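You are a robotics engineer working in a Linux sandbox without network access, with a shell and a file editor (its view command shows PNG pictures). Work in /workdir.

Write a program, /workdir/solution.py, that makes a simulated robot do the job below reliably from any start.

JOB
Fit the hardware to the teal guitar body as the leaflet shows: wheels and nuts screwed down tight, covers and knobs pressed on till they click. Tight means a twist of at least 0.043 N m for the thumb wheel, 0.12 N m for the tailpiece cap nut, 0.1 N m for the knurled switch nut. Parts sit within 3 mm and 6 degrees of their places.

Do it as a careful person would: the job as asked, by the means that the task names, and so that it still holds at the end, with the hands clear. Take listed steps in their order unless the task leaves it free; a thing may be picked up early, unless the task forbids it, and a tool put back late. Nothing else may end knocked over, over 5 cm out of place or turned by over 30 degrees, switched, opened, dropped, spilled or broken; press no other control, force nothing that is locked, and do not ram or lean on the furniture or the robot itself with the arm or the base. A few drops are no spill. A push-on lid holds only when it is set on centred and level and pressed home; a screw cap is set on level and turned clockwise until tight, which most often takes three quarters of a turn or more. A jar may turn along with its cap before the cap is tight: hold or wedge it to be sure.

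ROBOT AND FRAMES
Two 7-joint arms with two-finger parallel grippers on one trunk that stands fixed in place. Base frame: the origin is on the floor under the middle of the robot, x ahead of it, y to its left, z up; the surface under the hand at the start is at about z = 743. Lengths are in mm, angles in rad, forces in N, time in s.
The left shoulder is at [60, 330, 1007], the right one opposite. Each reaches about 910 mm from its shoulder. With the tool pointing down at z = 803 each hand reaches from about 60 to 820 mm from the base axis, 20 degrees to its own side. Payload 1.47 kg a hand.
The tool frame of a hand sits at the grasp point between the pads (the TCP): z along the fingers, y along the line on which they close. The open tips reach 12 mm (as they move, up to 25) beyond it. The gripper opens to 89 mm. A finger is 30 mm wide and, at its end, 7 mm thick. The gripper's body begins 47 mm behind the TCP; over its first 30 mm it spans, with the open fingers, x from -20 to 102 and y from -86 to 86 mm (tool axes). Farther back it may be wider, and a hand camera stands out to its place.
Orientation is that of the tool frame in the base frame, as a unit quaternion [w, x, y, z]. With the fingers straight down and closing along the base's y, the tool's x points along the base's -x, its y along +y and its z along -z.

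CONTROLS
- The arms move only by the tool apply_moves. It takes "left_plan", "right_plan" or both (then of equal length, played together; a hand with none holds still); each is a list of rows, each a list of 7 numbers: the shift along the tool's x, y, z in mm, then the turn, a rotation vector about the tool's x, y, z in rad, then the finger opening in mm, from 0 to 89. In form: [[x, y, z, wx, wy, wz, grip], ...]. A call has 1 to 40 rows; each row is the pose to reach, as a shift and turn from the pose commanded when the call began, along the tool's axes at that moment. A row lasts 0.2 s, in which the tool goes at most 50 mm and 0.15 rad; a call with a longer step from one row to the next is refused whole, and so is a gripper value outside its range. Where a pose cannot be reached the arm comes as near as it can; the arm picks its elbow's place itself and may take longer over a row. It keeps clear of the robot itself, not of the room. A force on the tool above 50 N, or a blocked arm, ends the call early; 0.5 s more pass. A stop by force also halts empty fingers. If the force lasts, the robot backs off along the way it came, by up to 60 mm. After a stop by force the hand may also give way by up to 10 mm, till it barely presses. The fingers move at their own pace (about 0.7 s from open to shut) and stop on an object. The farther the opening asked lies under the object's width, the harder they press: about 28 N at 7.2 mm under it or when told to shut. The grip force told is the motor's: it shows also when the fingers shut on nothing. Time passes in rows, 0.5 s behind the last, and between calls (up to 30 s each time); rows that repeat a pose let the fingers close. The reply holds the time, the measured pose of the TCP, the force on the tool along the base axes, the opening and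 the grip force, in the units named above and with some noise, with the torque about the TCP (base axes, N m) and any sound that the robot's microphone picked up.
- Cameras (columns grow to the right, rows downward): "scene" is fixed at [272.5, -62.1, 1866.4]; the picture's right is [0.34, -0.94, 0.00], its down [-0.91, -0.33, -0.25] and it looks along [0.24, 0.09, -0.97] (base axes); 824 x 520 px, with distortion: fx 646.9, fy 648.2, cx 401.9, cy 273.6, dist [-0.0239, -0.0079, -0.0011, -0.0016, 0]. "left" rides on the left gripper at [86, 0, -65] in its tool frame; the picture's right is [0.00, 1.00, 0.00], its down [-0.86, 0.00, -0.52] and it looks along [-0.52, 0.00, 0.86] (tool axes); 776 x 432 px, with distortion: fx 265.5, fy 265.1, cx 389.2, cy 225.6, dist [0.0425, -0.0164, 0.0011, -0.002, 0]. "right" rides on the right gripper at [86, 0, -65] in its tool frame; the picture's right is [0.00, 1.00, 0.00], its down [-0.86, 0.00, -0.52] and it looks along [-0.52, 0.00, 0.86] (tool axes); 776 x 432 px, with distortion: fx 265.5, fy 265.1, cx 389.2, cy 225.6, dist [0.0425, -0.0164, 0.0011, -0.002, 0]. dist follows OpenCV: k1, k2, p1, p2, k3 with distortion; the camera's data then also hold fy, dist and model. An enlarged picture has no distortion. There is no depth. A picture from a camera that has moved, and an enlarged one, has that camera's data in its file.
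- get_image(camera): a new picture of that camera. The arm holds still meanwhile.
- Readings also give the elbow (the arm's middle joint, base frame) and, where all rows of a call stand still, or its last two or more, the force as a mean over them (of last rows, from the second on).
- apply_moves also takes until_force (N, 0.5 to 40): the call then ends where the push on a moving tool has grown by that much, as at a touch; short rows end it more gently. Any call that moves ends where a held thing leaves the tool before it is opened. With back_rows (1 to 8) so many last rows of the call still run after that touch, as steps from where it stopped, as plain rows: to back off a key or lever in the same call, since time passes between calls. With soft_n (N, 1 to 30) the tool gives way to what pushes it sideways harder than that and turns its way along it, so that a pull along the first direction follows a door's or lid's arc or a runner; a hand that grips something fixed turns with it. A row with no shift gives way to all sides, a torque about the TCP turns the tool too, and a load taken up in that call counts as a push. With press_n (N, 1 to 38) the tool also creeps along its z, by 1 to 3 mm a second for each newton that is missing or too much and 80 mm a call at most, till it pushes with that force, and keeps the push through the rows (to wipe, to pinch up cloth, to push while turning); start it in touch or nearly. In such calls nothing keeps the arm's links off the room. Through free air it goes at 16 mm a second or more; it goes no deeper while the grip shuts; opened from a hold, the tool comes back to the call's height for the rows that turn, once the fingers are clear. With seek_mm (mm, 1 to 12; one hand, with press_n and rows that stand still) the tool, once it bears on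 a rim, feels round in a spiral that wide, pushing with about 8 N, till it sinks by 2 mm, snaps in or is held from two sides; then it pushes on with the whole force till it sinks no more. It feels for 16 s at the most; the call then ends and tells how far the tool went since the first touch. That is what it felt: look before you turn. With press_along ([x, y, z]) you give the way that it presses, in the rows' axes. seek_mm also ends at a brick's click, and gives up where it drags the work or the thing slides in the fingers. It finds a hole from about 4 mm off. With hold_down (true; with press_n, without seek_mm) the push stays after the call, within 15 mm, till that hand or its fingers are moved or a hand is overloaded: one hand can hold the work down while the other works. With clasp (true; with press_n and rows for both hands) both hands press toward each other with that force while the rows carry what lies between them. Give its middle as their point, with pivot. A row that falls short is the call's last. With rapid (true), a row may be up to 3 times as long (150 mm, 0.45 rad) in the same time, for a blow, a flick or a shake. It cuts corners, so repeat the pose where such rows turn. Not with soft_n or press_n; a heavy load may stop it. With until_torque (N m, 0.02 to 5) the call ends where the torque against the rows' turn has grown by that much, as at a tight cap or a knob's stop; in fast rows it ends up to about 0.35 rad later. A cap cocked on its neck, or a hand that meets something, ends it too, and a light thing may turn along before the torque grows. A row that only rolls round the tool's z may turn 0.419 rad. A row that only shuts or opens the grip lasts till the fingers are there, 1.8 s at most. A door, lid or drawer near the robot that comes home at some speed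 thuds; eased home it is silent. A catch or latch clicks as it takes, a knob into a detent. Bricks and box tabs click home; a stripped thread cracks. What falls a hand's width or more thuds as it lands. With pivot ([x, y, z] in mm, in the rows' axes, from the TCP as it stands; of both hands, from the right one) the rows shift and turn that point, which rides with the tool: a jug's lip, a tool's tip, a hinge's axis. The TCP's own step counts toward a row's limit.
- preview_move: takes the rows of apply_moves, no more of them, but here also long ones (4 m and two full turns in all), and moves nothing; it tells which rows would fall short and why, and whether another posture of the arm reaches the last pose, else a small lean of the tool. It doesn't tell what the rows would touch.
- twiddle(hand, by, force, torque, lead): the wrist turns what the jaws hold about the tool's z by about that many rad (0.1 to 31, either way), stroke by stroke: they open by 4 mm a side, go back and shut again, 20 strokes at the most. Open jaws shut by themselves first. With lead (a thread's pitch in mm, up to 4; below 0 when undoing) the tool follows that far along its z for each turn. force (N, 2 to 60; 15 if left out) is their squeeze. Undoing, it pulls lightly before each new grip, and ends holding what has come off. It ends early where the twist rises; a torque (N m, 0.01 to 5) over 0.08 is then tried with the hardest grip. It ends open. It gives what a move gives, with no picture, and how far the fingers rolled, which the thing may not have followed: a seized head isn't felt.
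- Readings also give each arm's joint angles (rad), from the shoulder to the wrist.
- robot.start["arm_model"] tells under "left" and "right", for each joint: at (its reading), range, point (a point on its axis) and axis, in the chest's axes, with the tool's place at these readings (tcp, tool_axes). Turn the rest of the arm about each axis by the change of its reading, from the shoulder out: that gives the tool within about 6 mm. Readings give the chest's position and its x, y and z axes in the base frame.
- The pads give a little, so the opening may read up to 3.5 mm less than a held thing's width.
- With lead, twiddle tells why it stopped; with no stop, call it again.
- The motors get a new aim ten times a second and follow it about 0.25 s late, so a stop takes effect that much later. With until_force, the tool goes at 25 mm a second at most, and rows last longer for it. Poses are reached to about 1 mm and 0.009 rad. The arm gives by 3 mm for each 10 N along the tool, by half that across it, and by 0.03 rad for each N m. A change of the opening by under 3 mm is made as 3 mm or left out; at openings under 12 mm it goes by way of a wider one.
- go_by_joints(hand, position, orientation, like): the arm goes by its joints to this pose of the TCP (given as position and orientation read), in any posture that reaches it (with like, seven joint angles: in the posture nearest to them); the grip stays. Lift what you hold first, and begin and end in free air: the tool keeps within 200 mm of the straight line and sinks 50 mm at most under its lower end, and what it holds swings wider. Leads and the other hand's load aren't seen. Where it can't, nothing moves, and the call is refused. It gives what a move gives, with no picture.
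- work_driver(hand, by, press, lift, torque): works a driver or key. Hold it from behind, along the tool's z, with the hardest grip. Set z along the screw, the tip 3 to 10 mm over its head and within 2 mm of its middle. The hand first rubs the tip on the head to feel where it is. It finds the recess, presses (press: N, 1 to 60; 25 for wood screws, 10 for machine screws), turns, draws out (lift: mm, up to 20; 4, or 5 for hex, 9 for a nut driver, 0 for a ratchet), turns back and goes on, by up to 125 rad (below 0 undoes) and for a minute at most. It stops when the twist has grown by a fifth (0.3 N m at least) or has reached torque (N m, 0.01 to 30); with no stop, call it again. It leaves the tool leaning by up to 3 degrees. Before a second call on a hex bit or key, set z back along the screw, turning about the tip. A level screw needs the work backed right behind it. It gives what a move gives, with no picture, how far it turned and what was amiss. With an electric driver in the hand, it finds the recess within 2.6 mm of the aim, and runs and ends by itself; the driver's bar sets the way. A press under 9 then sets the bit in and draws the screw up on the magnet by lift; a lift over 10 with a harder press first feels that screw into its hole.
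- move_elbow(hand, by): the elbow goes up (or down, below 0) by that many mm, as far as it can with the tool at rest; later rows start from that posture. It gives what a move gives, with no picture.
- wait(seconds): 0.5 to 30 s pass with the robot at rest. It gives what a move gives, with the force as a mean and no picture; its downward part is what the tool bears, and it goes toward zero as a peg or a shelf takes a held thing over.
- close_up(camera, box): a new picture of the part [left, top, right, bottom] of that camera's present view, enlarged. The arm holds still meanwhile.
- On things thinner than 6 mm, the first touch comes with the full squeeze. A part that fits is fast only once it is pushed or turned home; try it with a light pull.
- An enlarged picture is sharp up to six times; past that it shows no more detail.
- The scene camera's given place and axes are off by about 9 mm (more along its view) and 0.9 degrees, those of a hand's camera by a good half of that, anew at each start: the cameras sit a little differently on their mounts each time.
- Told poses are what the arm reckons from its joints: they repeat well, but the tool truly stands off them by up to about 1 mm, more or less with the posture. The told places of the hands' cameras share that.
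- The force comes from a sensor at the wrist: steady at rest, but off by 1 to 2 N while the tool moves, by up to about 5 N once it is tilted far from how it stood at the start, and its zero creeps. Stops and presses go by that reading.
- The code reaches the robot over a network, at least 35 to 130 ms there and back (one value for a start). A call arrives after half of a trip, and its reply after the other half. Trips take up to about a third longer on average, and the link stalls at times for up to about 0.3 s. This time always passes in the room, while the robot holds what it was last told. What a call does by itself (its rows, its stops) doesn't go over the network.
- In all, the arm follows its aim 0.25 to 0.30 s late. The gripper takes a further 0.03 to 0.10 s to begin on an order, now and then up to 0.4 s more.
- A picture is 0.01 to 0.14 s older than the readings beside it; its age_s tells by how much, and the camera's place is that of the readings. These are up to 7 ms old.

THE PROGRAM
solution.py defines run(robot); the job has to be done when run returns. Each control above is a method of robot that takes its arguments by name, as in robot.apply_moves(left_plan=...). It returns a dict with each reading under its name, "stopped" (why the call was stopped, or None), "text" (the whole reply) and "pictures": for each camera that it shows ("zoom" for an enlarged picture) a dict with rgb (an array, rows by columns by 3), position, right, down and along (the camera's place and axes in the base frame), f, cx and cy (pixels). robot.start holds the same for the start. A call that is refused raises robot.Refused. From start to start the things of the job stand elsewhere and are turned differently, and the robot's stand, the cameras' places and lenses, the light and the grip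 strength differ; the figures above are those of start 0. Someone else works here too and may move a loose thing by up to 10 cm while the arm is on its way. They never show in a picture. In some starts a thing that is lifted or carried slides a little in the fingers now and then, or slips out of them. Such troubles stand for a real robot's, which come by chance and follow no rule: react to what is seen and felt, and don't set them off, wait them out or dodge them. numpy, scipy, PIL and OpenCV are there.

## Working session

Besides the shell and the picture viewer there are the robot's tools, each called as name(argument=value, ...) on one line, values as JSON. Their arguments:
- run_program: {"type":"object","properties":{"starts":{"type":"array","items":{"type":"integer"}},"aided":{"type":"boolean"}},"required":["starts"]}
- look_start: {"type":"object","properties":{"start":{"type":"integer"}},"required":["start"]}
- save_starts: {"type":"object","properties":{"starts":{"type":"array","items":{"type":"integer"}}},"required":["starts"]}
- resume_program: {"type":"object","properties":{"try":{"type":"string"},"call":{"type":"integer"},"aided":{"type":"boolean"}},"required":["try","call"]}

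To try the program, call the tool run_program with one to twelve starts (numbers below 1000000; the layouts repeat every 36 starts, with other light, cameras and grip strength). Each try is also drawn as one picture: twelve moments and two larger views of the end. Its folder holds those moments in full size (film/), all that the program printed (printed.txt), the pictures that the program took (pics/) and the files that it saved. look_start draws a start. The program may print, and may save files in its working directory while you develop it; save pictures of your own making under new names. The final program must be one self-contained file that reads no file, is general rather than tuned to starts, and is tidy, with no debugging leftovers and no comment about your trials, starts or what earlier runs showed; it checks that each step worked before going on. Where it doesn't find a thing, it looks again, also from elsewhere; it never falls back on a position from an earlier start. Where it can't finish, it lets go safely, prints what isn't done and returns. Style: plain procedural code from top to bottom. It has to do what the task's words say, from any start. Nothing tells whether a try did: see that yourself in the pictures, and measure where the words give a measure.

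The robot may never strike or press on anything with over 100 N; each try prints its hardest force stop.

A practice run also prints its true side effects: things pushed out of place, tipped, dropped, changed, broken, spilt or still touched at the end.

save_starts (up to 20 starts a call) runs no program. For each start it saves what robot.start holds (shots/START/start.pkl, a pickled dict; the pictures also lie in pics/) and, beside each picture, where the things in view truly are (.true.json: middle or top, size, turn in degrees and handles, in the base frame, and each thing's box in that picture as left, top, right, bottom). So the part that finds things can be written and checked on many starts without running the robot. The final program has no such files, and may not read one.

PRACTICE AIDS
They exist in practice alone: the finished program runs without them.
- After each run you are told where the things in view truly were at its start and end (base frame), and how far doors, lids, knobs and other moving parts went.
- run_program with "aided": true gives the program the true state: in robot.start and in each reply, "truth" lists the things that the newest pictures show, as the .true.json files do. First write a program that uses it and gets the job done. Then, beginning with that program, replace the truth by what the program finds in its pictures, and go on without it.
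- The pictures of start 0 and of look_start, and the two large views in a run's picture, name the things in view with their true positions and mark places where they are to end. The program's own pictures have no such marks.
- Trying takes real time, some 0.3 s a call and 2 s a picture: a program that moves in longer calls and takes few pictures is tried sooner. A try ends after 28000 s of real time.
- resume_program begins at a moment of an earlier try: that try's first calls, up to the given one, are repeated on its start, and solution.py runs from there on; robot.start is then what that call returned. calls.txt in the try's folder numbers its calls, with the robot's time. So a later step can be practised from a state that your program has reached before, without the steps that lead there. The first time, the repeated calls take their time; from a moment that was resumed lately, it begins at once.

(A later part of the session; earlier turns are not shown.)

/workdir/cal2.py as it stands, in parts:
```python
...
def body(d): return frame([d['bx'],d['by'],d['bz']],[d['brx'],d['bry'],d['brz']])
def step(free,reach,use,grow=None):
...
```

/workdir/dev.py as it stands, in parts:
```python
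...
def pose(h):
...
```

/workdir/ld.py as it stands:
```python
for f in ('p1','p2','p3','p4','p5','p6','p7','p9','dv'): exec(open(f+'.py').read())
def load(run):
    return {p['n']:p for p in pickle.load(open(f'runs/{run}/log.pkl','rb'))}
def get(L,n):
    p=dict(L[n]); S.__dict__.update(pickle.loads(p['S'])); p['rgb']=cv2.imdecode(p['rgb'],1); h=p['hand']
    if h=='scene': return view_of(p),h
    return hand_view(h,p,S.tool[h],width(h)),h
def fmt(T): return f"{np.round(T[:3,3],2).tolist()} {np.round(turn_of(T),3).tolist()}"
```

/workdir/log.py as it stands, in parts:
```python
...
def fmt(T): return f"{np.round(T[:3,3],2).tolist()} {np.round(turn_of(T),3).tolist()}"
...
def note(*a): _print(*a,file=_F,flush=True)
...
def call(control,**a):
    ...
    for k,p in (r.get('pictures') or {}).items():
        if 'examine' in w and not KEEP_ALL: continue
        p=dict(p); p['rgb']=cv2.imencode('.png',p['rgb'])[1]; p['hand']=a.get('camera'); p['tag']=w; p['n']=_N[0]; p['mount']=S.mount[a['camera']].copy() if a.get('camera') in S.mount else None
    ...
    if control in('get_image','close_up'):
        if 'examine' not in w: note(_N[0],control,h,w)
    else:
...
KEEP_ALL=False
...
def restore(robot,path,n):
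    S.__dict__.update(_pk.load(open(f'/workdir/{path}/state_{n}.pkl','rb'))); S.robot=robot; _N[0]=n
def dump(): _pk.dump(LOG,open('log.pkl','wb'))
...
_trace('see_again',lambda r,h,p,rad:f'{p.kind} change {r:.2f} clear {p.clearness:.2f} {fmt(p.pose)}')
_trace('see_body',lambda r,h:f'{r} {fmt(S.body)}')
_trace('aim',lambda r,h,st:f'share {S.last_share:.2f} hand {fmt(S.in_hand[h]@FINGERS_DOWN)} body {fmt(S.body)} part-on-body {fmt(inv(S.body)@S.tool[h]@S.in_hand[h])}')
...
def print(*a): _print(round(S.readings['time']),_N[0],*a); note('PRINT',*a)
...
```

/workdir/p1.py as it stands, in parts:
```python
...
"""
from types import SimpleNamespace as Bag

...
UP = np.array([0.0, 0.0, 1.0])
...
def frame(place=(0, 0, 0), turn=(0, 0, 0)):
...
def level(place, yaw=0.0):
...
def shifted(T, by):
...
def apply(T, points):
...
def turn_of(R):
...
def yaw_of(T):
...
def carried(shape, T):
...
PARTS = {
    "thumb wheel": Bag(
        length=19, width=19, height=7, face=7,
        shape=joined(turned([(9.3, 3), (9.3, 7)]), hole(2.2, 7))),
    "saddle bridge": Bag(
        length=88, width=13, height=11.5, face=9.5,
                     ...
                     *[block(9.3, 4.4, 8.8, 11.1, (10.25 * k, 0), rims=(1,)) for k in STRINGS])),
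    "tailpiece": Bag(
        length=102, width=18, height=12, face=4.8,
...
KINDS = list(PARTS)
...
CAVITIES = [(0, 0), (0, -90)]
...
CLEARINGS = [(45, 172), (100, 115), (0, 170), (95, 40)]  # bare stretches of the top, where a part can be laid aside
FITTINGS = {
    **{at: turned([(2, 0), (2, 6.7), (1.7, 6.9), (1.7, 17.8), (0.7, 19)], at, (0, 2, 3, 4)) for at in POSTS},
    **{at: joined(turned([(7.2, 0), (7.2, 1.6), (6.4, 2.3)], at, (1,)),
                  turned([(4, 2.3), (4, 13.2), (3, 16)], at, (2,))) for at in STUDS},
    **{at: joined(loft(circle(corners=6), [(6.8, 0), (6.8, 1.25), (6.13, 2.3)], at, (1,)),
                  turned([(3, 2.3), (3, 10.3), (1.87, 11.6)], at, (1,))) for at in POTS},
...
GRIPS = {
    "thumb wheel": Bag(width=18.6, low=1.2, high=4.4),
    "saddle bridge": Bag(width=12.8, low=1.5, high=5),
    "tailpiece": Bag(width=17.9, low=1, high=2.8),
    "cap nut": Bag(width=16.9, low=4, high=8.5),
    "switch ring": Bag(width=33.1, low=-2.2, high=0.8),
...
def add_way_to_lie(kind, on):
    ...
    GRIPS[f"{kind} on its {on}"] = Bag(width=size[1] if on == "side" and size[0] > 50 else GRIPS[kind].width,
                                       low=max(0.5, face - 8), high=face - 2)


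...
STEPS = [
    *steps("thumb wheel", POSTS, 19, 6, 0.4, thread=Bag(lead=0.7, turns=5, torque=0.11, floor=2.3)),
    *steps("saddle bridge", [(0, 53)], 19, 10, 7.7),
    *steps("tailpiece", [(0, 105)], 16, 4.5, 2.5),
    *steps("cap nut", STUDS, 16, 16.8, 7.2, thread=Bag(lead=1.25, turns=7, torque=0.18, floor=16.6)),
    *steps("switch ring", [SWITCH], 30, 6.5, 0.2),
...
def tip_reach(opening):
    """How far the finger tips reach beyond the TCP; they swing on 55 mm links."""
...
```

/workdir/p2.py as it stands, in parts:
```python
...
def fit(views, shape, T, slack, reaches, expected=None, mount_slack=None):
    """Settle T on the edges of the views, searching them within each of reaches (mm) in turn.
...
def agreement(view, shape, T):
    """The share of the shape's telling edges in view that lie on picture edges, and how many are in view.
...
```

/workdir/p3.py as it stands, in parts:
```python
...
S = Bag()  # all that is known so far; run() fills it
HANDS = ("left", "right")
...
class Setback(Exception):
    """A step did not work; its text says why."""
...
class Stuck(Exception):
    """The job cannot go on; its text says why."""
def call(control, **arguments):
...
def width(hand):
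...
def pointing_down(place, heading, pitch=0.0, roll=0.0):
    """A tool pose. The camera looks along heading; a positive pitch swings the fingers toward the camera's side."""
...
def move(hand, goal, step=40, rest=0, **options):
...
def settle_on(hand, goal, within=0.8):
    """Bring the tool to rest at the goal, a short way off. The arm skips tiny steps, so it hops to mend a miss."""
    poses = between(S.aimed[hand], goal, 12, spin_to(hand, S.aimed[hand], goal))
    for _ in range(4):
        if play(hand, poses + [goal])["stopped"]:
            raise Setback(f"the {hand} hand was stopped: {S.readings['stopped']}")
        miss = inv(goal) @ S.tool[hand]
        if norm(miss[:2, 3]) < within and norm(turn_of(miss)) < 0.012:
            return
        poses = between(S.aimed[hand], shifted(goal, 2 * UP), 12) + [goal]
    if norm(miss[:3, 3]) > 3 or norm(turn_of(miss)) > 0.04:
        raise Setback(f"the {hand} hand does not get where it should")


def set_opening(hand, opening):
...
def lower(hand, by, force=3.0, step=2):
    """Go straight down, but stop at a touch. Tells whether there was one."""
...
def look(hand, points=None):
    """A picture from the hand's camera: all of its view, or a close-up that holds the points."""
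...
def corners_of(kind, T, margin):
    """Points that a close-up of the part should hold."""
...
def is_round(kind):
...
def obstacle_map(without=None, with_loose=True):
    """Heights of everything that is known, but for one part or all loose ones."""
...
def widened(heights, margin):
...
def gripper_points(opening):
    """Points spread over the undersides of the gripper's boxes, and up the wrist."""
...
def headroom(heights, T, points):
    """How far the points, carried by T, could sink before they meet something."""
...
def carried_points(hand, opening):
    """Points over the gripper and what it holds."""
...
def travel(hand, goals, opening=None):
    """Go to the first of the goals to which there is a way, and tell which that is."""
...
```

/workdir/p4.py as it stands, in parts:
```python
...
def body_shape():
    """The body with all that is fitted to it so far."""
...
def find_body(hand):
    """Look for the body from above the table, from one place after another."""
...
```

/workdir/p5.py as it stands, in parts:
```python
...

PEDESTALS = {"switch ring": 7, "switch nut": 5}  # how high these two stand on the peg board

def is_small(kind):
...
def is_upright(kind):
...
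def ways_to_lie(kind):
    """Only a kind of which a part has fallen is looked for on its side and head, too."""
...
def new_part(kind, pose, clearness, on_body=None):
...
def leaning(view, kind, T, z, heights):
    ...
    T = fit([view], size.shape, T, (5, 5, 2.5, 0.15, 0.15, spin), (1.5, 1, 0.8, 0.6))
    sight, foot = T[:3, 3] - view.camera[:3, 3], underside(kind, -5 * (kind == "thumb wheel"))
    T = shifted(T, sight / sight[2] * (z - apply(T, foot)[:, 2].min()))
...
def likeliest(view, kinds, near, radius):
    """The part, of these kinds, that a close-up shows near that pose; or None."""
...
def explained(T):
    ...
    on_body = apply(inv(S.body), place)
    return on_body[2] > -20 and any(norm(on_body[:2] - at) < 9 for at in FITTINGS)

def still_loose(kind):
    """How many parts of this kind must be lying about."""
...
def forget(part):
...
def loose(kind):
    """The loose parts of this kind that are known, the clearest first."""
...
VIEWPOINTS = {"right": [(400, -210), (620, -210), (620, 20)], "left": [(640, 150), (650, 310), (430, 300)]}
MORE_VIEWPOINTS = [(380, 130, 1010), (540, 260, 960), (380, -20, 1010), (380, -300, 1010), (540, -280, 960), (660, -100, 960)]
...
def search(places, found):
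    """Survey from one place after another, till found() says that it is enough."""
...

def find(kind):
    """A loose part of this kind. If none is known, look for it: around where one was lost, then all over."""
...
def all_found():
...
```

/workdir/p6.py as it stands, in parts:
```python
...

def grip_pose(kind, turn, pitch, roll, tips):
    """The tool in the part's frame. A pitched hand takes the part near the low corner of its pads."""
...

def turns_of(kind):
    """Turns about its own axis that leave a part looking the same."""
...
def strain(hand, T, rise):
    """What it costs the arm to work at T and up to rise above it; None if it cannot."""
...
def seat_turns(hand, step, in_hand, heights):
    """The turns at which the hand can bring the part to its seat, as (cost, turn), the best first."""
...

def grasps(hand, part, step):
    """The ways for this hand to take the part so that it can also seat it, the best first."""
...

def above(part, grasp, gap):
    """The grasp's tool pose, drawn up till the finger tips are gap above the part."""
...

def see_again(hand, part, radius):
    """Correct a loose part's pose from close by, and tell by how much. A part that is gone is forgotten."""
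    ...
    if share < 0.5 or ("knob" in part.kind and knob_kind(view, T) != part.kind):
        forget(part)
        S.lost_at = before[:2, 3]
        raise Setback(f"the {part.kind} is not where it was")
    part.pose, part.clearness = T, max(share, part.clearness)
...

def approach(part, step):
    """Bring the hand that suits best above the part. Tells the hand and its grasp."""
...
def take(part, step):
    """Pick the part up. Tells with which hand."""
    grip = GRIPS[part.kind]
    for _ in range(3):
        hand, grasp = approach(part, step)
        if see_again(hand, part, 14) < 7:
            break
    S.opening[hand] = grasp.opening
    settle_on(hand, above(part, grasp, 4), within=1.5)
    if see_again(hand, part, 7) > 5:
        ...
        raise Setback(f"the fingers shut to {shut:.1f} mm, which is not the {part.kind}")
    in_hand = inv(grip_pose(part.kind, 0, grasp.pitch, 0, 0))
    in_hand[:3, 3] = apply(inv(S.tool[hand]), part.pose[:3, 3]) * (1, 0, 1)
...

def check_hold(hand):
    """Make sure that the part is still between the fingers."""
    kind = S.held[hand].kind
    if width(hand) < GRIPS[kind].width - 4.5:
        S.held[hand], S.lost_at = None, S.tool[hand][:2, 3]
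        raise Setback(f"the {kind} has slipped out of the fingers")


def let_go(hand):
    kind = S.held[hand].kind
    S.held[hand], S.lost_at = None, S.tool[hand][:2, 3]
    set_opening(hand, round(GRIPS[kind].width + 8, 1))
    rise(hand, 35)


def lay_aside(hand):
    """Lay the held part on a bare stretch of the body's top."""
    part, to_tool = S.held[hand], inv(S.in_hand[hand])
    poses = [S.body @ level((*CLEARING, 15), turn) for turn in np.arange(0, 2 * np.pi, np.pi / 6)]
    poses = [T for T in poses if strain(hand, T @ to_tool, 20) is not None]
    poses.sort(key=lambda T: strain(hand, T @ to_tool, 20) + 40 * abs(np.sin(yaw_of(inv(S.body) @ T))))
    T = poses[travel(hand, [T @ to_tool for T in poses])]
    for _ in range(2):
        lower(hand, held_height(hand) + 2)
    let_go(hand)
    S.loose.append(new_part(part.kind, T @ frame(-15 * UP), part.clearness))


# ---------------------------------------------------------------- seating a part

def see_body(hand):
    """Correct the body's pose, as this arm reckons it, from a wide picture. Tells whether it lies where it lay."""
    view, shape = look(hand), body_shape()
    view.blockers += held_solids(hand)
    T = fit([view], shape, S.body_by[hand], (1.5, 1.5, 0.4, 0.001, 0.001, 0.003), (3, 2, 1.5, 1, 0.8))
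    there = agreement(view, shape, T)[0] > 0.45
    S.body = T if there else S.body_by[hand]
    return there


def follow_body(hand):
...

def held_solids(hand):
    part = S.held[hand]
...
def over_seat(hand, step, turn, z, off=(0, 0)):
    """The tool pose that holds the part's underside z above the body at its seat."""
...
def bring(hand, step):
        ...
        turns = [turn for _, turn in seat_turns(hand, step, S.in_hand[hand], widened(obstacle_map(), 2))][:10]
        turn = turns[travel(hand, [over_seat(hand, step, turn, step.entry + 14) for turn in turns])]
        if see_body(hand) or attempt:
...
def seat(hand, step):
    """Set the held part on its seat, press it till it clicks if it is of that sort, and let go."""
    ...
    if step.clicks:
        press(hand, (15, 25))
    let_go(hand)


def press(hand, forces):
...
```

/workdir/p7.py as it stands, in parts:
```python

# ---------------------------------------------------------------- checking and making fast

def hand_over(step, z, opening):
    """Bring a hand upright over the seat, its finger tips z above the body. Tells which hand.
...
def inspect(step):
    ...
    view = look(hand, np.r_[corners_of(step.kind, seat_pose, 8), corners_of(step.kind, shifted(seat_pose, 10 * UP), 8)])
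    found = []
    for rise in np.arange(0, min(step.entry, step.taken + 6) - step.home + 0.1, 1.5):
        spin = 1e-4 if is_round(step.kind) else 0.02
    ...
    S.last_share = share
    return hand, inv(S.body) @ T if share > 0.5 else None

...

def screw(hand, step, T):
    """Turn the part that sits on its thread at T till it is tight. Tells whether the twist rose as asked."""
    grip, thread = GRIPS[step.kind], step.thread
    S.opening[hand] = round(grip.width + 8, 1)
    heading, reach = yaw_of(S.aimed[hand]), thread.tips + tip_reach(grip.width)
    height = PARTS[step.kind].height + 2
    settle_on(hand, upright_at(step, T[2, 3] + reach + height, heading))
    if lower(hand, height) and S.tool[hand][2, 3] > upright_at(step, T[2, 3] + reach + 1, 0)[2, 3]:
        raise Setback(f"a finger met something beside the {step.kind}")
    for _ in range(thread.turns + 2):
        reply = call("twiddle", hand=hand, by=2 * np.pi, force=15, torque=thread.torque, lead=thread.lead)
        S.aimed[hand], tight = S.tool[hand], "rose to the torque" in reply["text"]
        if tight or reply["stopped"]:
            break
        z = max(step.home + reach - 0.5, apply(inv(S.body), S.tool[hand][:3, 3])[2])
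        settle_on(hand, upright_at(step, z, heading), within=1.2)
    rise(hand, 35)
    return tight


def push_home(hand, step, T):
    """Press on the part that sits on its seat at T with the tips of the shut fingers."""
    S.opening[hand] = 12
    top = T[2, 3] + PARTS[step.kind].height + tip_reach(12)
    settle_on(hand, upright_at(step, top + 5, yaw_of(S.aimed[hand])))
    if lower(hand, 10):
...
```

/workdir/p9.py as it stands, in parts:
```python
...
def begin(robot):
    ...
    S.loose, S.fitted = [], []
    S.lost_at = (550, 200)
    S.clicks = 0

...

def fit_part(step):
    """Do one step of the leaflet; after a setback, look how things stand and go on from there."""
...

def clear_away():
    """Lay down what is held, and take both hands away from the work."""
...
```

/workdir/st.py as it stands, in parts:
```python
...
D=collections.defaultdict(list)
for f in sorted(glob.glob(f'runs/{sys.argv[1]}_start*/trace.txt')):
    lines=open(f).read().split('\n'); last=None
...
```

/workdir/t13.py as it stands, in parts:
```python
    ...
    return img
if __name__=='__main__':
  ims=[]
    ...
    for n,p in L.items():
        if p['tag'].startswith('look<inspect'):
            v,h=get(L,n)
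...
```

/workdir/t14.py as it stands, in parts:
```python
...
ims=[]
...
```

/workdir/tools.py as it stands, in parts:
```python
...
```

```bash
cd /workdir && grep -h twiddle runs/027_start3/trace.txt | sed -E 's/ M \[[^]]*\]//; s/ hd .* gap -?[0-9]+//' | cut -c1-260 | head -40; cat dv.py | head -40
```

```text
193 246.0 twiddle r screw [502.3, -67.5, 814.3] F [0.3, 0.1, -0.2] w 27.7 fingers rolled: 6.283 | strokes: 3
195 270.7 twiddle r screw [502.0, -67.7, 812.5] F [0.1, 0.5, -0.2] w 28.1 fingers rolled: 6.283 | strokes: 3
197 295.5 twiddle r screw [502.5, -67.4, 811.8] F [0.0, 0.3, -0.2] w 27.7 fingers rolled: 6.283 | strokes: 3
199 326.6 twiddle r screw [502.0, -67.8, 810.2] F [0.1, 0.3, -0.1] w 28.1 fingers rolled: 5.445 | strokes: 4 | stopped: the twist at the wrist rose to the torque asked for
230 390.8 twiddle r screw [575.8, -67.6, 814.8] F [-0.1, 0.4, 0.2] w 28.9 fingers rolled: 6.283 | strokes: 4
232 419.3 twiddle r screw [576.0, -67.6, 814.6] F [-0.3, 0.4, -0.1] w 28.9 fingers rolled: 6.283 | strokes: 4
234 447.6 twiddle r screw [575.5, -67.6, 813.6] F [0.0, 0.4, 0.0] w 28.9 fingers rolled: 6.283 | strokes: 4
236 474.9 twiddle r screw [575.9, -67.4, 812.3] F [0.0, 0.1, -0.2] w 28.9 fingers rolled: 5.341 | strokes: 4 | stopped: the twist at the wrist rose to the torque asked for
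319 597.2 twiddle r screw [497.6, -16.0, 833.1] F [0.0, 0.1, -0.4] w 25.5 fingers rolled: 6.283 | strokes: 3
321 621.7 twiddle r screw [498.2, -16.0, 831.6] F [0.0, 0.1, -0.4] w 25.5 fingers rolled: 6.283 | strokes: 3
323 646.1 twiddle r screw [498.1, -15.9, 830.4] F [0.2, 0.2, -0.6] w 25.5 fingers rolled: 6.283 | strokes: 3
325 670.8 twiddle r screw [497.9, -16.0, 828.7] F [0.3, 0.2, -0.6] w 25.5 fingers rolled: 6.283 | strokes: 3
327 695.5 twiddle r screw [497.9, -16.0, 826.9] F [0.2, 0.1, -0.4] w 25.5 fingers rolled: 6.283 | strokes: 3
329 737.0 twiddle r screw [497.1, -15.1, 825.5] F [0.2, -0.1, -0.2] w 25.5 fingers rolled: 5.725 | strokes: 5 | stopped: the twist at the wrist rose to the torque asked for
390 803.5 twiddle r screw [580.3, -15.9, 833.0] F [0.3, 0.1, -0.3] w 25.5 fingers rolled: 6.283 | strokes: 3
392 828.2 twiddle r screw [580.8, -15.5, 831.6] F [0.4, -0.1, -0.3] w 25.5 fingers rolled: 6.283 | strokes: 3
394 852.3 twiddle r screw [580.5, -15.4, 830.4] F [0.5, -0.1, -0.2] w 25.5 fingers rolled: 6.283 | strokes: 3
396 876.7 twiddle r screw [580.2, -15.8, 829.1] F [0.4, -0.1, -0.1] w 25.5 fingers rolled: 6.283 | strokes: 3
398 901.0 twiddle r screw [579.9, -15.9, 828.1] F [0.5, -0.3, -0.1] w 25.5 fingers rolled: 6.283 | strokes: 3
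400 932.6 twiddle r screw [580.5, -15.2, 827.5] F [0.5, -0.3, -0.1] w 25.5 fingers rolled: 5.69 | strokes: 4 | stopped: the twist at the wrist rose to the torque asked for
454 1018.0 twiddle r screw [620.6, -214.6, 818.5] F [0.6, 0.1, -0.3] w 29.3 fingers rolled: 6.283 | strokes: 3
456 1042.4 twiddle r screw [621.2, -214.8, 817.6] F [0.5, -0.1, -0.3] w 28.5 fingers rolled: 6.283 | strokes: 3
458 1066.8 twiddle r screw [621.1, -214.5, 816.5] F [0.7, -0.2, -0.4] w 28.5 fingers rolled: 6.283 | strokes: 3
460 1091.2 twiddle r screw [620.7, -214.8, 814.5] F [0.6, -0.2, -0.5] w 28.5 fingers rolled: 6.283 | strokes: 3
462 1115.5 twiddle r screw [620.5, -214.5, 813.6] F [0.7, -0.4, -0.6] w 28.5 fingers rolled: 6.283 | strokes: 3
464 1147.5 twiddle r screw [620.9, -213.9, 812.2] F [0.8, -0.3, -0.4] w 28.5 fingers rolled: 5.62 | strokes: 4 | stopped: the twist at the wrist rose to the torque asked for
import pickle, time, sys
from tools import montage
def lite(rgb): return (255*(rgb[:,:,::-1]/255.)**.7).astype(np.uint8).copy()
def draw(v,m,T,img=None,col=(0,255,0)):
    img=lite(v.rgb) if img is None else img
    for u in project(v,apply(T,seen_edges(v,m,T)[:,:3])): cv2.circle(img,(int(u[0]*8),int(u[1]*8)),7,col,-1,cv2.LINE_AA,3)
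    return img
def tool_of(r,h):
    w,x,y,z=r[h+'_orientation']; return frame(r[h+'_position'],Rotation.from_quat([x,y,z,w]).as_rotvec())
```

```bash
cd /workdir && python3 - <<'EOF'
import re
s=open('p6.py').read()
a=s.index('def grip_pose'); b=s.index('def turns_of')
s=s[:a]+'''def grip_pose(kind, turn, pitch, roll, tips, offset=0):
    """The tool in the part's frame. A pitched hand takes the part near the low corner of its pads."""
    T = pointing_down((0, 0, 0), turn, pitch, roll)
    pads = apply(T, (-np.clip(30 * pitch, -7, 7), 0, tip_reach(GRIPS[kind].width)))
    return shifted(T, apply(level((0, 0, 0), turn), (offset, 0, tips)) - pads)


'''+s[b:]
a=s.index('def grasps'); b=s.index('def above')
s=s[:a]+'''def righting(kind, in_hand):
    """The tool's lean that brings a held part nearest to upright, as (the part's tilt then, the lean)."""
    pitch = np.arcsin(in_hand[0, 2])
    leans = [(pitch, 0)] if is_upright(kind) else [(-0.5, 0), (0.95, 0)] if is_small(kind) else [(pitch, -0.9), (pitch, 0.9)]
    poses = [pointing_down((0, 0, 0), 0, *lean) for lean in leans]
    return min(((np.arccos(np.clip((T @ in_hand @ PARTS[kind].rest)[2, 2], -1, 1)), T) for T in poses), key=lambda one: one[0])


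def sequel_cost(hand, kind, step, turn, pitch, heights):
    """What it costs to seat the part after such a grasp, or to right it if it has fallen; None if that cannot be."""
    in_hand = inv(grip_pose(kind, turn, pitch, 0, GRIPS[kind].low + 1))
    if is_upright(kind):
        seats = seat_turns(hand, step, in_hand, heights)
        return seats[0][0] + 150 * abs(pitch) if seats else None
    gain = np.arccos(PARTS[kind].rest[2, 2]) - righting(kind, in_hand)[0]
    return 150 * (1.5 - gain) + 30 * (pitch < 0) if gain > 0.85 else None


def shifts_of(kind, pitch):
    """Rolls and offsets that may get the fingers past a neighbour."""
    if is_small(kind):
        return [(0, offset) for offset in ((0,) if pitch else (0, 5, -5, 9, -9))]
    return [(roll, offset) for roll in (0, 0.12, -0.12, 0.24, -0.24) for offset in (0, 12, -12, 24, -24)]


def grasps(hand, part, step):
    """The ways for this hand to take the part so that it can go on with it, the best first."""
    kind, grip, found = part.kind, GRIPS[part.kind], []
    heights = obstacle_map(without=part)
    maps = {margin: widened(heights, margin) for margin in (1, 2, 4, 7)}
    choices = [(maps[margin], grip.width + gap, np.r_[gripper_points(grip.width + gap), gripper_points(grip.width)], cost)
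               for margin, gap, cost in ((7, 14, 0), (4, 12, 6), (2, 8, 16), (1, 5, 40))]
    for pitch in (0, 0.15, -0.15, 0.3, -0.3, 0.45, -0.45, 0.6, -0.6) + (() if is_upright(kind) else (0.8, 0.95)):
        if is_upright(kind) and sum(grasp.cost < 150 * abs(pitch) for grasp in found) > 5:
            break
        sequels = [sequel_cost(hand, kind, step, turn, pitch, maps[2]) for turn in (0, np.pi)]
        for turn, sequel in zip(turns_of(kind), cycle(sequels)):
            options = []
            for roll, offset in shifts_of(kind, pitch) if sequel is not None else []:
                tool = part.pose @ grip_pose(kind, turn, pitch, roll, grip.low, offset)
                cost = strain(hand, tool, 70)
                for heights, opening, points, tightness in choices if cost is not None else []:
                    rise = max(0, 0.8 - headroom(heights, tool, points))
                    if rise <= grip.high - grip.low:
                        options.append(Bag(cost=cost + sequel + 400 * abs(roll) + 2 * abs(offset) + tightness + 5 * rise,
                                           turn=turn, pitch=pitch, opening=round(opening + 25 * abs(roll), 1),
                                           tool=grip_pose(kind, turn, pitch, roll, grip.low + rise, offset)))
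            found += sorted(options, key=lambda grasp: grasp.cost)[:1]
    return sorted(found, key=lambda grasp: grasp.cost)[:10]


'''+s[b:]
a=s.index('def see_again'); b=s.index('def approach')
s=s[:a]+'''def lose(part, place):
    """Note that a part has to be looked for, around this place first."""
    forget(part)
    S.lost_at = place[:2]


def see_again(hand, part, radius):
    """Correct a loose part's pose from close by, and tell by how much."""
    seen = likeliest(look(hand, corners_of(part.kind, part.pose, radius)), ways_to_lie(part.kind), part.pose, radius)
    if seen is None or PARTS[seen.kind].upright != PARTS[part.kind].upright:
        lose(part, part.pose[:3, 3])
        raise Setback(f"the {part.kind} is not where it was")
    change = inv(part.pose) @ seen.pose
    amount = norm(change[:3, 3]) + 50 * norm(turn_of(change)) + 50 * (seen.kind != part.kind)
    part.kind, part.pose, part.clearness = seen.kind, seen.pose, max(seen.clearness, part.clearness)
    return amount


'''+s[b:]
s=s.replace('''    forget(part)
    S.lost_at = part.pose[:2, 3]
    raise Setback(f"no hand can get''','''    lose(part, part.pose[:3, 3])
    raise Setback(f"no hand can get''')
s=s.replace('''    grip = GRIPS[part.kind]
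    for _ in range(3):
        hand, grasp = approach(part, step)
        if see_again(hand, part, 14) < 7:
            break
    S.opening[hand] = grasp.opening
''','''    for _ in range(4):
        hand, grasp = approach(part, step)
        if see_again(hand, part, 14) < 7:
            break
    else:
        raise Setback(f"the {part.kind} does not lie still")
    grip, S.opening[hand] = GRIPS[part.kind], grasp.opening
''')
s=s.replace('''        forget(part)
        S.lost_at = part.pose[:2, 3]
        raise Setback(f"a finger met''','''        lose(part, part.pose[:3, 3])
        raise Setback(f"a finger met''')
s=s.replace("in_hand = inv(grip_pose(part.kind, 0, grasp.pitch, 0, 0))","in_hand = inv(grip_pose(part.kind, 0 if is_round(part.kind) else grasp.turn, grasp.pitch, 0, 0))")
a=s.index('def check_hold'); b=s.index('def held_solids')
s=s[:a]+'''def check_hold(hand):
    """Make sure that the part is still between the fingers."""
    part = S.held[hand]
    if width(hand) < GRIPS[part.kind].width - 4.5:
        S.held[hand] = None
        S.fallen.add(PARTS[part.kind].upright)
        lose(part, S.tool[hand][:3, 3])
        raise Setback(f"the {part.kind} has slipped out of the fingers")


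def let_go(hand):
    part, S.held[hand] = S.held[hand], None
    lose(part, S.tool[hand][:3, 3])
    set_opening(hand, round(GRIPS[part.kind].width + 8, 1))


def lay_aside(hand):
    """Lay the held part on a bare stretch of the body's top. A fallen part is tipped toward upright on the way."""
    part, in_hand = S.held[hand], S.in_hand[hand]
    heights, points, goals = widened(obstacle_map(), 8), carried_points(hand, S.opening[hand]), []
    lean, middle = righting(part.kind, in_hand)[1], in_hand @ frame(PARTS[part.kind].height / 2 * UP)
    for at in CLEARINGS:
        for turn in np.arange(0, 2 * np.pi, np.pi / 6):
            T = level((0, 0, 0), turn) @ lean
            T = shifted(T, apply(S.body, (*at, 0)) - (T @ middle)[:3, 3])
            height = -headroom(heights, T, points)
            if (cost := strain(hand, shifted(T, height * UP), 50)) is not None:
                goals.append((cost + 10 * height, shifted(T, (height + 10) * UP)))
    travel(hand, [T for _, T in sorted(goals, key=lambda goal: goal[0])[:16]])
    for _ in range(2):
        lower(hand, 12)
    check_hold(hand)
    T = S.tool[hand] @ middle
    if abs(lean[2, 1]) > 0.1:
        rise(hand, 3)  # the lower finger sinks as it opens
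    let_go(hand)
    move(hand, S.aimed[hand] @ frame((0, 0, -40)), step=8)
    S.loose.append(new_part(PARTS[part.kind].upright, level((*T[:2, 3], S.body[2, 3]), yaw_of(T)), part.clearness))


# ---------------------------------------------------------------- seating a part

def note_shift(hand, T, least):
    """If this arm finds the body that far from where it lay, it has been moved, and that holds for both arms."""
    change = inv(S.body_by[hand]) @ T
    if norm(change[:2, 3]) + 100 * abs(yaw_of(change)) > least:
        S.body_by = {one: B @ level((*change[:2, 3], 0), yaw_of(change)) for one, B in S.body_by.items()}


def see_body(hand):
    """Correct the body's pose, as this arm reckons it, from a wide picture. Tells whether it lies about where it lay."""
    view, shape, found = look(hand), body_shape(), []
    view.blockers += held_solids(hand)
    for reaches in ((3, 2, 1.5, 1, 0.8), (8, 6, 5, 4, 3, 2, 1.5, 1, 0.8)):
        T = fit([view], shape, S.body_by[hand], (3, 3, 0.4, 0.001, 0.001, 0.02), reaches)
        found.append((agreement(view, shape, T)[0], T))
    share, T = max(found, key=lambda one: one[0])
    S.body_share = share
    S.body = T if share > 0.45 else S.body_by[hand]
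    note_shift(hand, S.body, 2.5)
    return share > 0.45


def follow_body(hand):
    """Look for the body from high above, in case it has been moved."""
    note_shift(hand, find_body(hand), 4)
    S.body = S.body_by[hand]


'''+s[b:]
s=s.replace("step.entry + 14) for turn","step.entry + 12) for turn")
s=s.replace('''        press(hand, (15, 25))
    let_go(hand)
''','''        press(hand, (15, 25))
    let_go(hand)
    rise(hand, 35)
''')
s=s.replace('''        turn = turns[travel(hand, [over_seat(hand, step, turn, step.entry + 12) for turn in turns])]
''','''        turn = turns[travel(hand, [over_seat(hand, step, turn, step.entry + 12) for turn in turns])]
        check_hold(hand)
''')
open('p6.py','w').write(s)

s=open('p1.py').read()
s=s.replace("from types import","from itertools import cycle\nfrom types import")
s=s.replace("low=max(0.5, face - 8), high=face - 2)","low=max(0.5, face - (8 if size[0] < 50 else 5)), high=face - 2)")
open('p1.py','w').write(s)

s=open('p7.py').read()
a=s.index('def screw'); b=s.index('def push_home')
s=s[:a]+'''def screw(hand, step, T):
    """Turn the part that sits on its thread at T till it is tight. Tells whether the twist rose as asked."""
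    grip, thread, z = GRIPS[step.kind], step.thread, T[2, 3]
    opening, heading, above_top = round(grip.width + 8, 1), yaw_of(S.aimed[hand]), PARTS[step.kind].height + 2

    def grip_at(z):
        return upright_at(step, max(z + grip.low, thread.floor) + tip_reach(grip.width), heading)

    S.opening[hand] = opening
    settle_on(hand, shifted(grip_at(z), above_top * UP))
    if lower(hand, above_top) and S.tool[hand][2, 3] > grip_at(z)[2, 3] + 1.5:
        raise Setback(f"a finger met something beside the {step.kind}")
    for _ in range(thread.turns + 2):
        reply = call("twiddle", hand=hand, by=2 * np.pi, force=15, torque=thread.torque, lead=thread.lead)
        S.aimed[hand], gripped = S.tool[hand], abs(width(hand) - opening - 1) < 3.5
        tight = gripped and "rose to the torque" in reply["text"]
        if tight or reply["stopped"] or not gripped:
            break
        z = max(step.home, z - thread.lead)
        settle_on(hand, grip_at(z), within=1.0)
    rise(hand, 35)
    return tight


'''+s[b:]
s=s.replace('''    found = []
    for rise in np.arange(0, min(step.entry''','''    view.blockers += carried(body_shape(), S.body).solids
    found = []
    for rise in np.arange(0, min(step.entry''')
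open('p7.py','w').write(s)
EOF
grep -h "twiddle" runs/027_start*/trace.txt | sed -E 's/.* w ([0-9.]+) .* gap -?[0-9]+ /\1 /; s/fingers rolled: [0-9.]+//' | sort | uniq -c | sort -k2 -n | cut -c1-200
```

```text
      1 0.0  | strokes: 0 | stopped: the grip shut on nothing
      1 0.0  | strokes: 2 | stopped: the grip shut on nothing
      1 0.0  | strokes: 7 | stopped: the grip shut on nothing
      2 0.0  | strokes: 3 | stopped: the grip shut on nothing
      1 6.9  | strokes: 2 | stopped: the grip shut on nothing
      1 13.1  | strokes: 5
      4 13.1  | strokes: 3
      1 25.2  | strokes: 3
      1 25.2  | strokes: 4 | stopped: the twist at the wrist rose to the torque asked for
      1 25.2  | strokes: 5
      1 25.3  | strokes: 4
      1 25.5  | strokes: 2 | stopped: the twist at the wrist rose to the torque asked for
      1 25.5  | strokes: 5
      3 25.5  | strokes: 4 | stopped: the twist at the wrist rose to the torque asked for
      3 25.5  | strokes: 5 | stopped: the twist at the wrist rose to the torque asked for
     12 25.5  | strokes: 4
     27 25.5  | strokes: 3
      1 25.6  | strokes: 6
      1 25.6  | strokes: 6 | stopped: the twist at the wrist rose to the torque asked for
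      2 25.6  | strokes: 4 | stopped: the twist at the wrist rose to the torque asked for
      3 25.6  | strokes: 2 | stopped: the twist at the wrist rose to the torque asked for
      4 25.6  | strokes: 5 | stopped: the twist at the wrist rose to the torque asked for
     19 25.6  | strokes: 4
     30 25.6  | strokes: 3
      1 27.2  | strokes: 4 | stopped: the twist at the wrist rose to the torque asked for
      1 27.3  | strokes: 4 | stopped: the twist at the wrist rose to the torque asked for
      2 27.5  | strokes: 4
      5 27.5  | strokes: 3
      3 27.6  | strokes: 3
      3 27.6  | strokes: 4
      2 27.7  | strokes: 3
      1 27.8  | strokes: 3
      1 27.9  | strokes: 3
      2 27.9  | strokes: 4
      2 27.9  | strokes: 4 | stopped: the twist at the wrist rose to the torque asked for
      3 28.0  | strokes: 4
      4 28.0  | strokes: 3
      6 28.0  | strokes: 4 | stopped: the twist at the wrist rose to the torque asked for
      1 28.1  | strokes: 3
      4 28.1  | strokes: 4 | stopped: the twist at the wrist rose to the torque asked for
      1 28.3  | strokes: 4 | stopped: the twist at the wrist rose to the torque asked for
      9 28.3  | strokes: 3
      1 28.4  | strokes: 4
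      1 28.4  | strokes: 4 | stopped: the twist at the wrist rose to the torque asked for
      4 28.4  | strokes: 3
      1 28.5  | strokes: 2 | stopped: the twist at the wrist rose to the torque asked for
      4 28.5  | strokes: 4
      4 28.5  | strokes: 4 | stopped: the twist at the wrist rose to the torque asked for
     23 28.5  | strokes: 3
      2 28.8  | strokes: 5 | stopped: the twist at the wrist rose to the torque asked for
      5 28.8  | strokes: 4 | stopped: the twist at the wrist rose to the torque asked for
     12 28.8  | strokes: 4
     13 28.8  | strokes: 3
      3 28.9  | strokes: 4
      3 28.9  | strokes: 4 | stopped: the twist at the wrist rose to the torque asked for
      6 28.9  | strokes: 3
      4 29.1  | strokes: 3
      1 29.2  | strokes: 3 | stopped: the twist at the wrist rose to the torque asked for
      8 29.2  | strokes: 3
      1 29.3  | strokes: 3
      1 29.6  | strokes: 3
      1 29.6  | strokes: 4 | stopped: the twist at the wrist rose to the torque asked for
      2 29.7  | strokes: 3
```

```bash
cd /workdir && python3 - <<'EOF'
s=open('p5.py').read()
a=s.index('def find(kind)')
s=s[:a]+'''def all_found(kinds=KINDS):
    return all(len(loose(kind)) >= still_loose(kind) for kind in kinds)


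def find(kind):
    """A loose part of this kind. If one is missing, look for it: around where it was lost, then all over."""
    x, y = S.lost_at
    search([(x + dx, y + dy, 960) for dx, dy in ((0, 0), (70, -70), (-70, 70))], lambda: all_found([kind]))
    if not all_found([kind]) and kind not in S.missed:
        S.fallen.add(kind)
        search([(x, y, 1010) for hand in HANDS for x, y in VIEWPOINTS[hand]] + MORE_VIEWPOINTS, lambda: all_found([kind]))
        if not all_found([kind]):
            S.missed.add(kind)
            raise Setback(f"a {kind} is missing")
    if not loose(kind):
        raise Stuck(f"the {kind} is not to be found")
    return loose(kind)[0]
'''
s=s.replace("any(norm(on_body[:2] - at) < 9 for at in FITTINGS)","any(norm(on_body[:2] - at) < 9 for at in FITTINGS if at not in CAVITIES)")
open('p5.py','w').write(s)

s=open('p9.py').read()
s=s.replace('''    S.lost_at = (550, 200)
''','''    S.fallen, S.missed = set(), set()  # kinds of which a part may have fallen, or was looked for in vain
    S.lost_at = (550, 200)
''')
a=s.index('def fit_part'); b=s.index('def clear_away')
s=s[:a]+'''def take_upright(step):
    """Take a part for this step; one that has fallen over is stood up first. Tells with which hand."""
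    for _ in range(6):
        hand = holder() or take(find(step.kind), step)
        if is_upright(S.held[hand].kind):
            return hand
        lay_aside(hand)
    raise Setback(f"the {step.kind} does not stay upright")


def fit_part(step):
    """Do one step of the leaflet; after a setback, look how things stand and go on from there."""
    S.clicks, clumsy, maybe_seated = 0, 0, False
    for attempt in range(16):
        try:
            if attempt:
                draw_back()
            if clumsy >= 2 and holder():
                lay_aside(holder())
                clumsy = 0
            hand, T = inspect(step) if maybe_seated and not holder() else (None, None)
            if T is None:
                hand = take_upright(step)
                S.clicks, maybe_seated = 0, True
                seat(hand, step)
                hand, T = inspect(step)
            if T is None:
                S.fallen.add(step.kind)
                raise Setback(f"the {step.kind} is not on its seat")
            if step.thread:
                if not screw(hand, step, T):
                    raise Setback(f"the {step.kind} is not tight yet")
                hand, T = inspect(step)
            elif step.clicks and not S.clicks:
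                push_home(hand, step, T)
                hand, T = inspect(step)
            if not is_home(step, T):
                raise Setback(f"the {step.kind} is not home")
            S.fitted.append(new_part(step.kind, None, 1, level((*step.at, step.home), np.pi * round(yaw_of(T) / np.pi))))
            return
        except Setback as why:
            print(why)
            clumsy += holder() is not None
    raise Stuck(f"the {step.kind} could not be fitted")


'''+s[b:]
open('p9.py','w').write(s)

s=open('log.py').read()
s=s.replace("if 'examine' in w and not KEEP_ALL: continue","if control=='close_up' and 'survey' in w and not (KEEP_ALL or S.fallen): continue")
s=s.replace("if 'examine' not in w: note(","if not (control=='close_up' and 'survey' in w): note(")
s=s.replace("f'{r} {fmt(S.body)}')","f'{r} {S.body_share:.2f} {fmt(S.body)}')")
s=s.replace("S.robot=robot; _N[0]=n","S.robot=robot; _N[0]=n; S.__dict__.setdefault('fallen',set()); S.__dict__.setdefault('missed',set())")
open('log.py','w').write(s)
s=open('ld.py').read()
s=s.replace("p=dict(L[n]); S.__dict__","p=dict(L[n]); S.fallen=set(); S.missed=set(); S.__dict__")
open('ld.py','w').write(s)
EOF
cat > t15.py <<'EOF'
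exec(open('ld.py').read())
from multiprocessing import Pool
def share_of(v,step,block=True):
    size=PARTS[step.kind]; seat_pose=S.body@frame((*step.at,step.home)); b=list(v.blockers)
    if block: v.blockers=b+carried(body_shape(),S.body).solids
    found=[]
    for rise in np.arange(0, min(step.entry, step.taken + 6) - step.home + 0.1, 1.5):
        spin = 1e-4 if is_round(step.kind) else 0.02
        T = fit([v], size.shape, seat_pose @ frame(rise * UP), (0.15, 0.15, 2, 0.03, 0.03, spin), (1.2, 1, 0.8, 0.6, 0.5, 0.4))
        found.append((*agreement(v, size.shape, T), T))
    v.blockers=b
    return max(found,key=lambda o:o[0])
def one(run):
    L=load(run); out=[]
    for n,p in L.items():
        if p['tag'].startswith('look<inspect'):
            v,h=get(L,n); k=len(S.fitted); step=STEPS[k]
            out.append((step.kind,'pos',share_of(v,step)[0],share_of(v,step,False)[0],run,n))
            for later in STEPS[k+1:]:
                if norm(np.subtract(later.at,step.at))<45 and later.kind!=step.kind and (later.kind,step.kind) in (('cap nut','tailpiece'),('switch nut','switch ring'),('cover','pickup'),('saddle bridge','thumb wheel')):
                    out.append((later.kind,'neg',share_of(v,later)[0],0,run,n))
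        elif p['tag'].startswith('look<aim'):
            v,h=get(L,n); step=STEPS[len(S.fitted)]; v.blockers+=held_solids(h)
            r=share_of(v,step); out.append((step.kind,'negaim',r[0],r[1],run,n))
    return out
if __name__=='__main__':
    import glob
    runs=[r.split('/')[1] for r in sorted(glob.glob(f'runs/{sys.argv[1]}_start*'))]
    R=sum(Pool(6).map(one,runs),[])
    for k in KINDS:
        for c in('pos','neg','negaim'):
            r=[x for x in R if x[0]==k and x[1]==c]
            if r:
                a=np.array([x[2:4] for x in r]); w=r[a[:,0].argmin() if c=='pos' else a[:,0].argmax()]
                print(k,c,len(r),np.round(np.percentile(a[:,0],[0,10,50,90,100]),2),np.round(np.percentile(a[:,1],[0,50,100]),2),w[4:])
EOF
nproc; free -g | head -2; time python3 t15.py 027
```

```text
2
               total        used        free      shared  buff/cache   available
Mem:               3           0           3           0           0           3
thumb wheel pos 49 [0.21 0.9  0.91 0.95 0.98] [0.17 0.88 0.94] ('027_start5', 216)
thumb wheel negaim 49 [0.2  0.22 0.26 0.32 0.4 ] [16. 33. 44.] ('027_start4', 233)
saddle bridge pos 12 [0.6  0.61 0.64 0.71 0.76] [0.6  0.63 0.75] ('027_start6', 281)
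saddle bridge neg 49 [0.07 0.11 0.14 0.19 0.24] [0. 0. 0.] ('027_start8', 177)
saddle bridge negaim 24 [0.   0.   0.21 0.36 0.43] [ 0.  8. 18.] ('027_start10', 235)
tailpiece pos 12 [0.53 0.54 0.69 0.76 0.8 ] [0.46 0.57 0.68] ('027_start6', 304)
tailpiece negaim 24 [0.15 0.22 0.3  0.4  0.56] [ 9. 12. 23.] ('027_start5', 315)
cap nut pos 48 [0.15 0.21 0.97 1.   1.  ] [0.16 0.97 1.  ] ('027_start8', 306)
cap nut neg 24 [0.07 0.09 0.28 0.51 0.53] [0. 0. 0.] ('027_start6', 304)
cap nut negaim 117 [0.   0.   0.   0.37 1.  ] [ 0.  0. 22.] ('027_start8', 393)
switch ring pos 9 [0.86 0.86 0.93 0.95 0.99] [0.71 0.76 0.81] ('027_start3', 426)
switch ring negaim 18 [0.15 0.2  0.22 0.25 0.27] [46. 58. 81.] ('027_start12', 393)
switch nut pos 20 [0.76 0.82 0.9  0.94 0.95] [0.68 0.78 0.83] ('027_start11', 419)
switch nut neg 9 [0.32 0.32 0.38 0.41 0.42] [0. 0. 0.] ('027_start4', 426)
switch nut negaim 18 [0.28 0.31 0.36 0.4  0.43] [42. 55. 58.] ('027_start9', 413)
pickup pos 25 [0.74 0.77 0.98 1.   1.  ] [0.74 0.98 1.  ] ('027_start11', 599)
pickup negaim 50 [0. 0. 0. 0. 0.] [0. 0. 0.] ('027_start1', 566)
cover pos 18 [0.7  0.71 0.78 0.82 0.83] [0.7  0.78 0.83] ('027_start9', 542)
cover neg 25 [0.2  0.22 0.47 0.48 0.52] [0. 0. 0.] ('027_start12', 525)
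cover negaim 36 [0.   0.   0.68 0.97 1.  ] [ 0. 15. 23.] ('027_start1', 624)
gold knob pos 22 [0.04 0.94 0.97 1.   1.  ] [0.04 0.97 1.  ] ('027_start9', 581)
gold knob negaim 49 [0.   0.   0.   0.26 0.32] [ 0.  0. 28.] ('027_start10', 567)
black knob pos 20 [0.84 0.91 0.93 0.98 0.99] [0.84 0.93 0.99] ('027_start4', 619)
black knob negaim 48 [0.   0.   0.   0.28 1.  ] [ 0.  0. 28.] ('027_start5', 751)
real	0m43.047s
user	1m23.020s
sys	0m0.950s
```

```bash
cd /workdir && python3 - <<'EOF'
s=open('p7.py').read()
s=s.replace("    return hand, inv(S.body) @ T if share > 0.5 else None","    return hand, inv(S.body) @ T if share > (0.4 if step.kind in FAINT else 0.61) else None")
s=s.replace("def hand_over(","FAINT = (\"saddle bridge\", \"tailpiece\")  # their edges show poorly against bright metal\n\n\ndef hand_over(",1)
s=s.replace("making fast\n\nFAINT","making fast\n\nFAINT")
open('p7.py','w').write(s)
EOF
./mk log.py && python3 -m pyflakes solution.py 2>/dev/null | head; python3 t14.py 027_start8:302,306,307,308 2>&1 | tail -5; ./tr 027_start8 296 330 170
```

```text
  File "/workdir/t14.py", line 6, in <module>
    v,h=get(L,n); ims.append(lite(v.rgb)); cv2.putText(ims[-1],f'{run} {n}',(5,20),0,.6,(0,255,255),1)
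        ~~~^^^^^
  File "<string>", line 5, in get
KeyError: 302
   > see_again cap nut change 0.11 clear 1.00 [372.09,271.13,739.12] [-0.001,-0.0,-0.0]
297 550.2 r settle_on [371.6,271.0,781.4] F [0.3,-0.2,-0.5] w 30.8 
298 552.2 r lower [371.8,271.0,767.7] F [0.4,-0.1,-0.2] w 30.8 
299 553.4 r pause [371.9,271.0,767.8] F [0.4,0.0,-0.3] w 16.8 
300 554.4 r pause [371.9,271.0,767.8] F [0.5,0.1,-0.2] w 16.8 
301 555.7 r rise [371.6,270.9,788.7] F [0.4,0.0,-1.0] w 16.8 
302 557.5 r travel [382.1,231.8,840.5] F [0.2,0.0,-0.4] w 8.0 r5 the held thing left the tool; the commanded pose is now the measured one
PRINT the right hand was stopped on its way: r5 the held thing left the tool; the commanded pose is now the measured one
303 558.5 r pause [382.2,232.0,840.4] F [0.3,-0.2,-0.6] w 8.0 
PRINT the cap nut has slipped out of the fingers
304 560.8 r travel [447.7,-15.3,853.7] F [0.2,-0.1,-0.7] w 46.8 
   > see_body True [489.07,-120.04,784.76] [-0.001,-0.002,0.001]
   > inspect cap nut share 0.17 None TRUTH []
307 564.6 r travel [430.1,-330.9,1268.3] F [0.3,0.0,-0.4] w 46.8 
308 568.0 l travel [395.8,370.4,818.7] F [0.1,0.1,0.1] w 40.4 
   > approach cap nut left cost 0 pitch 0 opening 30.9 [396.02,370.53,739.13] [0.0,-0.0,-0.0]
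   > see_again cap nut change 1.79 clear 1.00 [396.23,372.0,740.05] [-0.0,0.001,-0.0]
310 569.5 l settle_on [396.1,371.9,784.1] F [0.1,0.2,0.5] w 30.4 
   > see_again cap nut change 0.17 clear 1.00 [396.31,371.97,740.18] [-0.0,0.001,-0.0]
312 570.6 l settle_on [396.6,372.2,782.3] F [0.1,0.1,0.6] w 30.4 
313 572.6 l lower [396.7,372.0,769.4] F [0.1,0.1,0.2] w 30.4 
314 573.8 l pause [396.6,372.0,769.3] F [0.0,-0.1,0.5] w 16.8 
315 574.7 l pause [396.6,372.0,769.4] F [0.0,-0.2,0.5] w 16.8 
316 576.1 l rise [396.4,371.7,789.1] F [0.0,0.0,-0.4] w 16.8 
317 579.5 l travel [450.5,-15.5,844.2] F [0.1,-0.3,0.3] w 9.2 r15 the held thing left the tool; the commanded pose is now the measured one
PRINT the left hand was stopped on its way: r15 the held thing left the tool; the commanded pose is now the measured one
318 580.5 l pause [450.5,-15.5,844.3] F [0.2,0.0,0.1] w 9.2 
PRINT the cap nut has slipped out of the fingers
319 584.4 l travel [429.8,330.3,1270.0] F [-0.1,-0.1,0.5] w 9.2 
320 587.8 r travel [450.1,-15.6,854.9] F [0.4,-0.2,-0.5] w 46.8 
   > see_body True [489.31,-120.06,784.59] [-0.001,-0.001,0.002]
   > inspect cap nut share 0.17 None TRUTH [('ap nut',[448.0,3.0,792.0],-116.0,0,[785.0,800.0])]
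323 589.9 r travel [450.3,-15.5,960.2] F [0.8,-1.4,-0.4] w 88.8 
PRINT no hand can get at the cap nut
```

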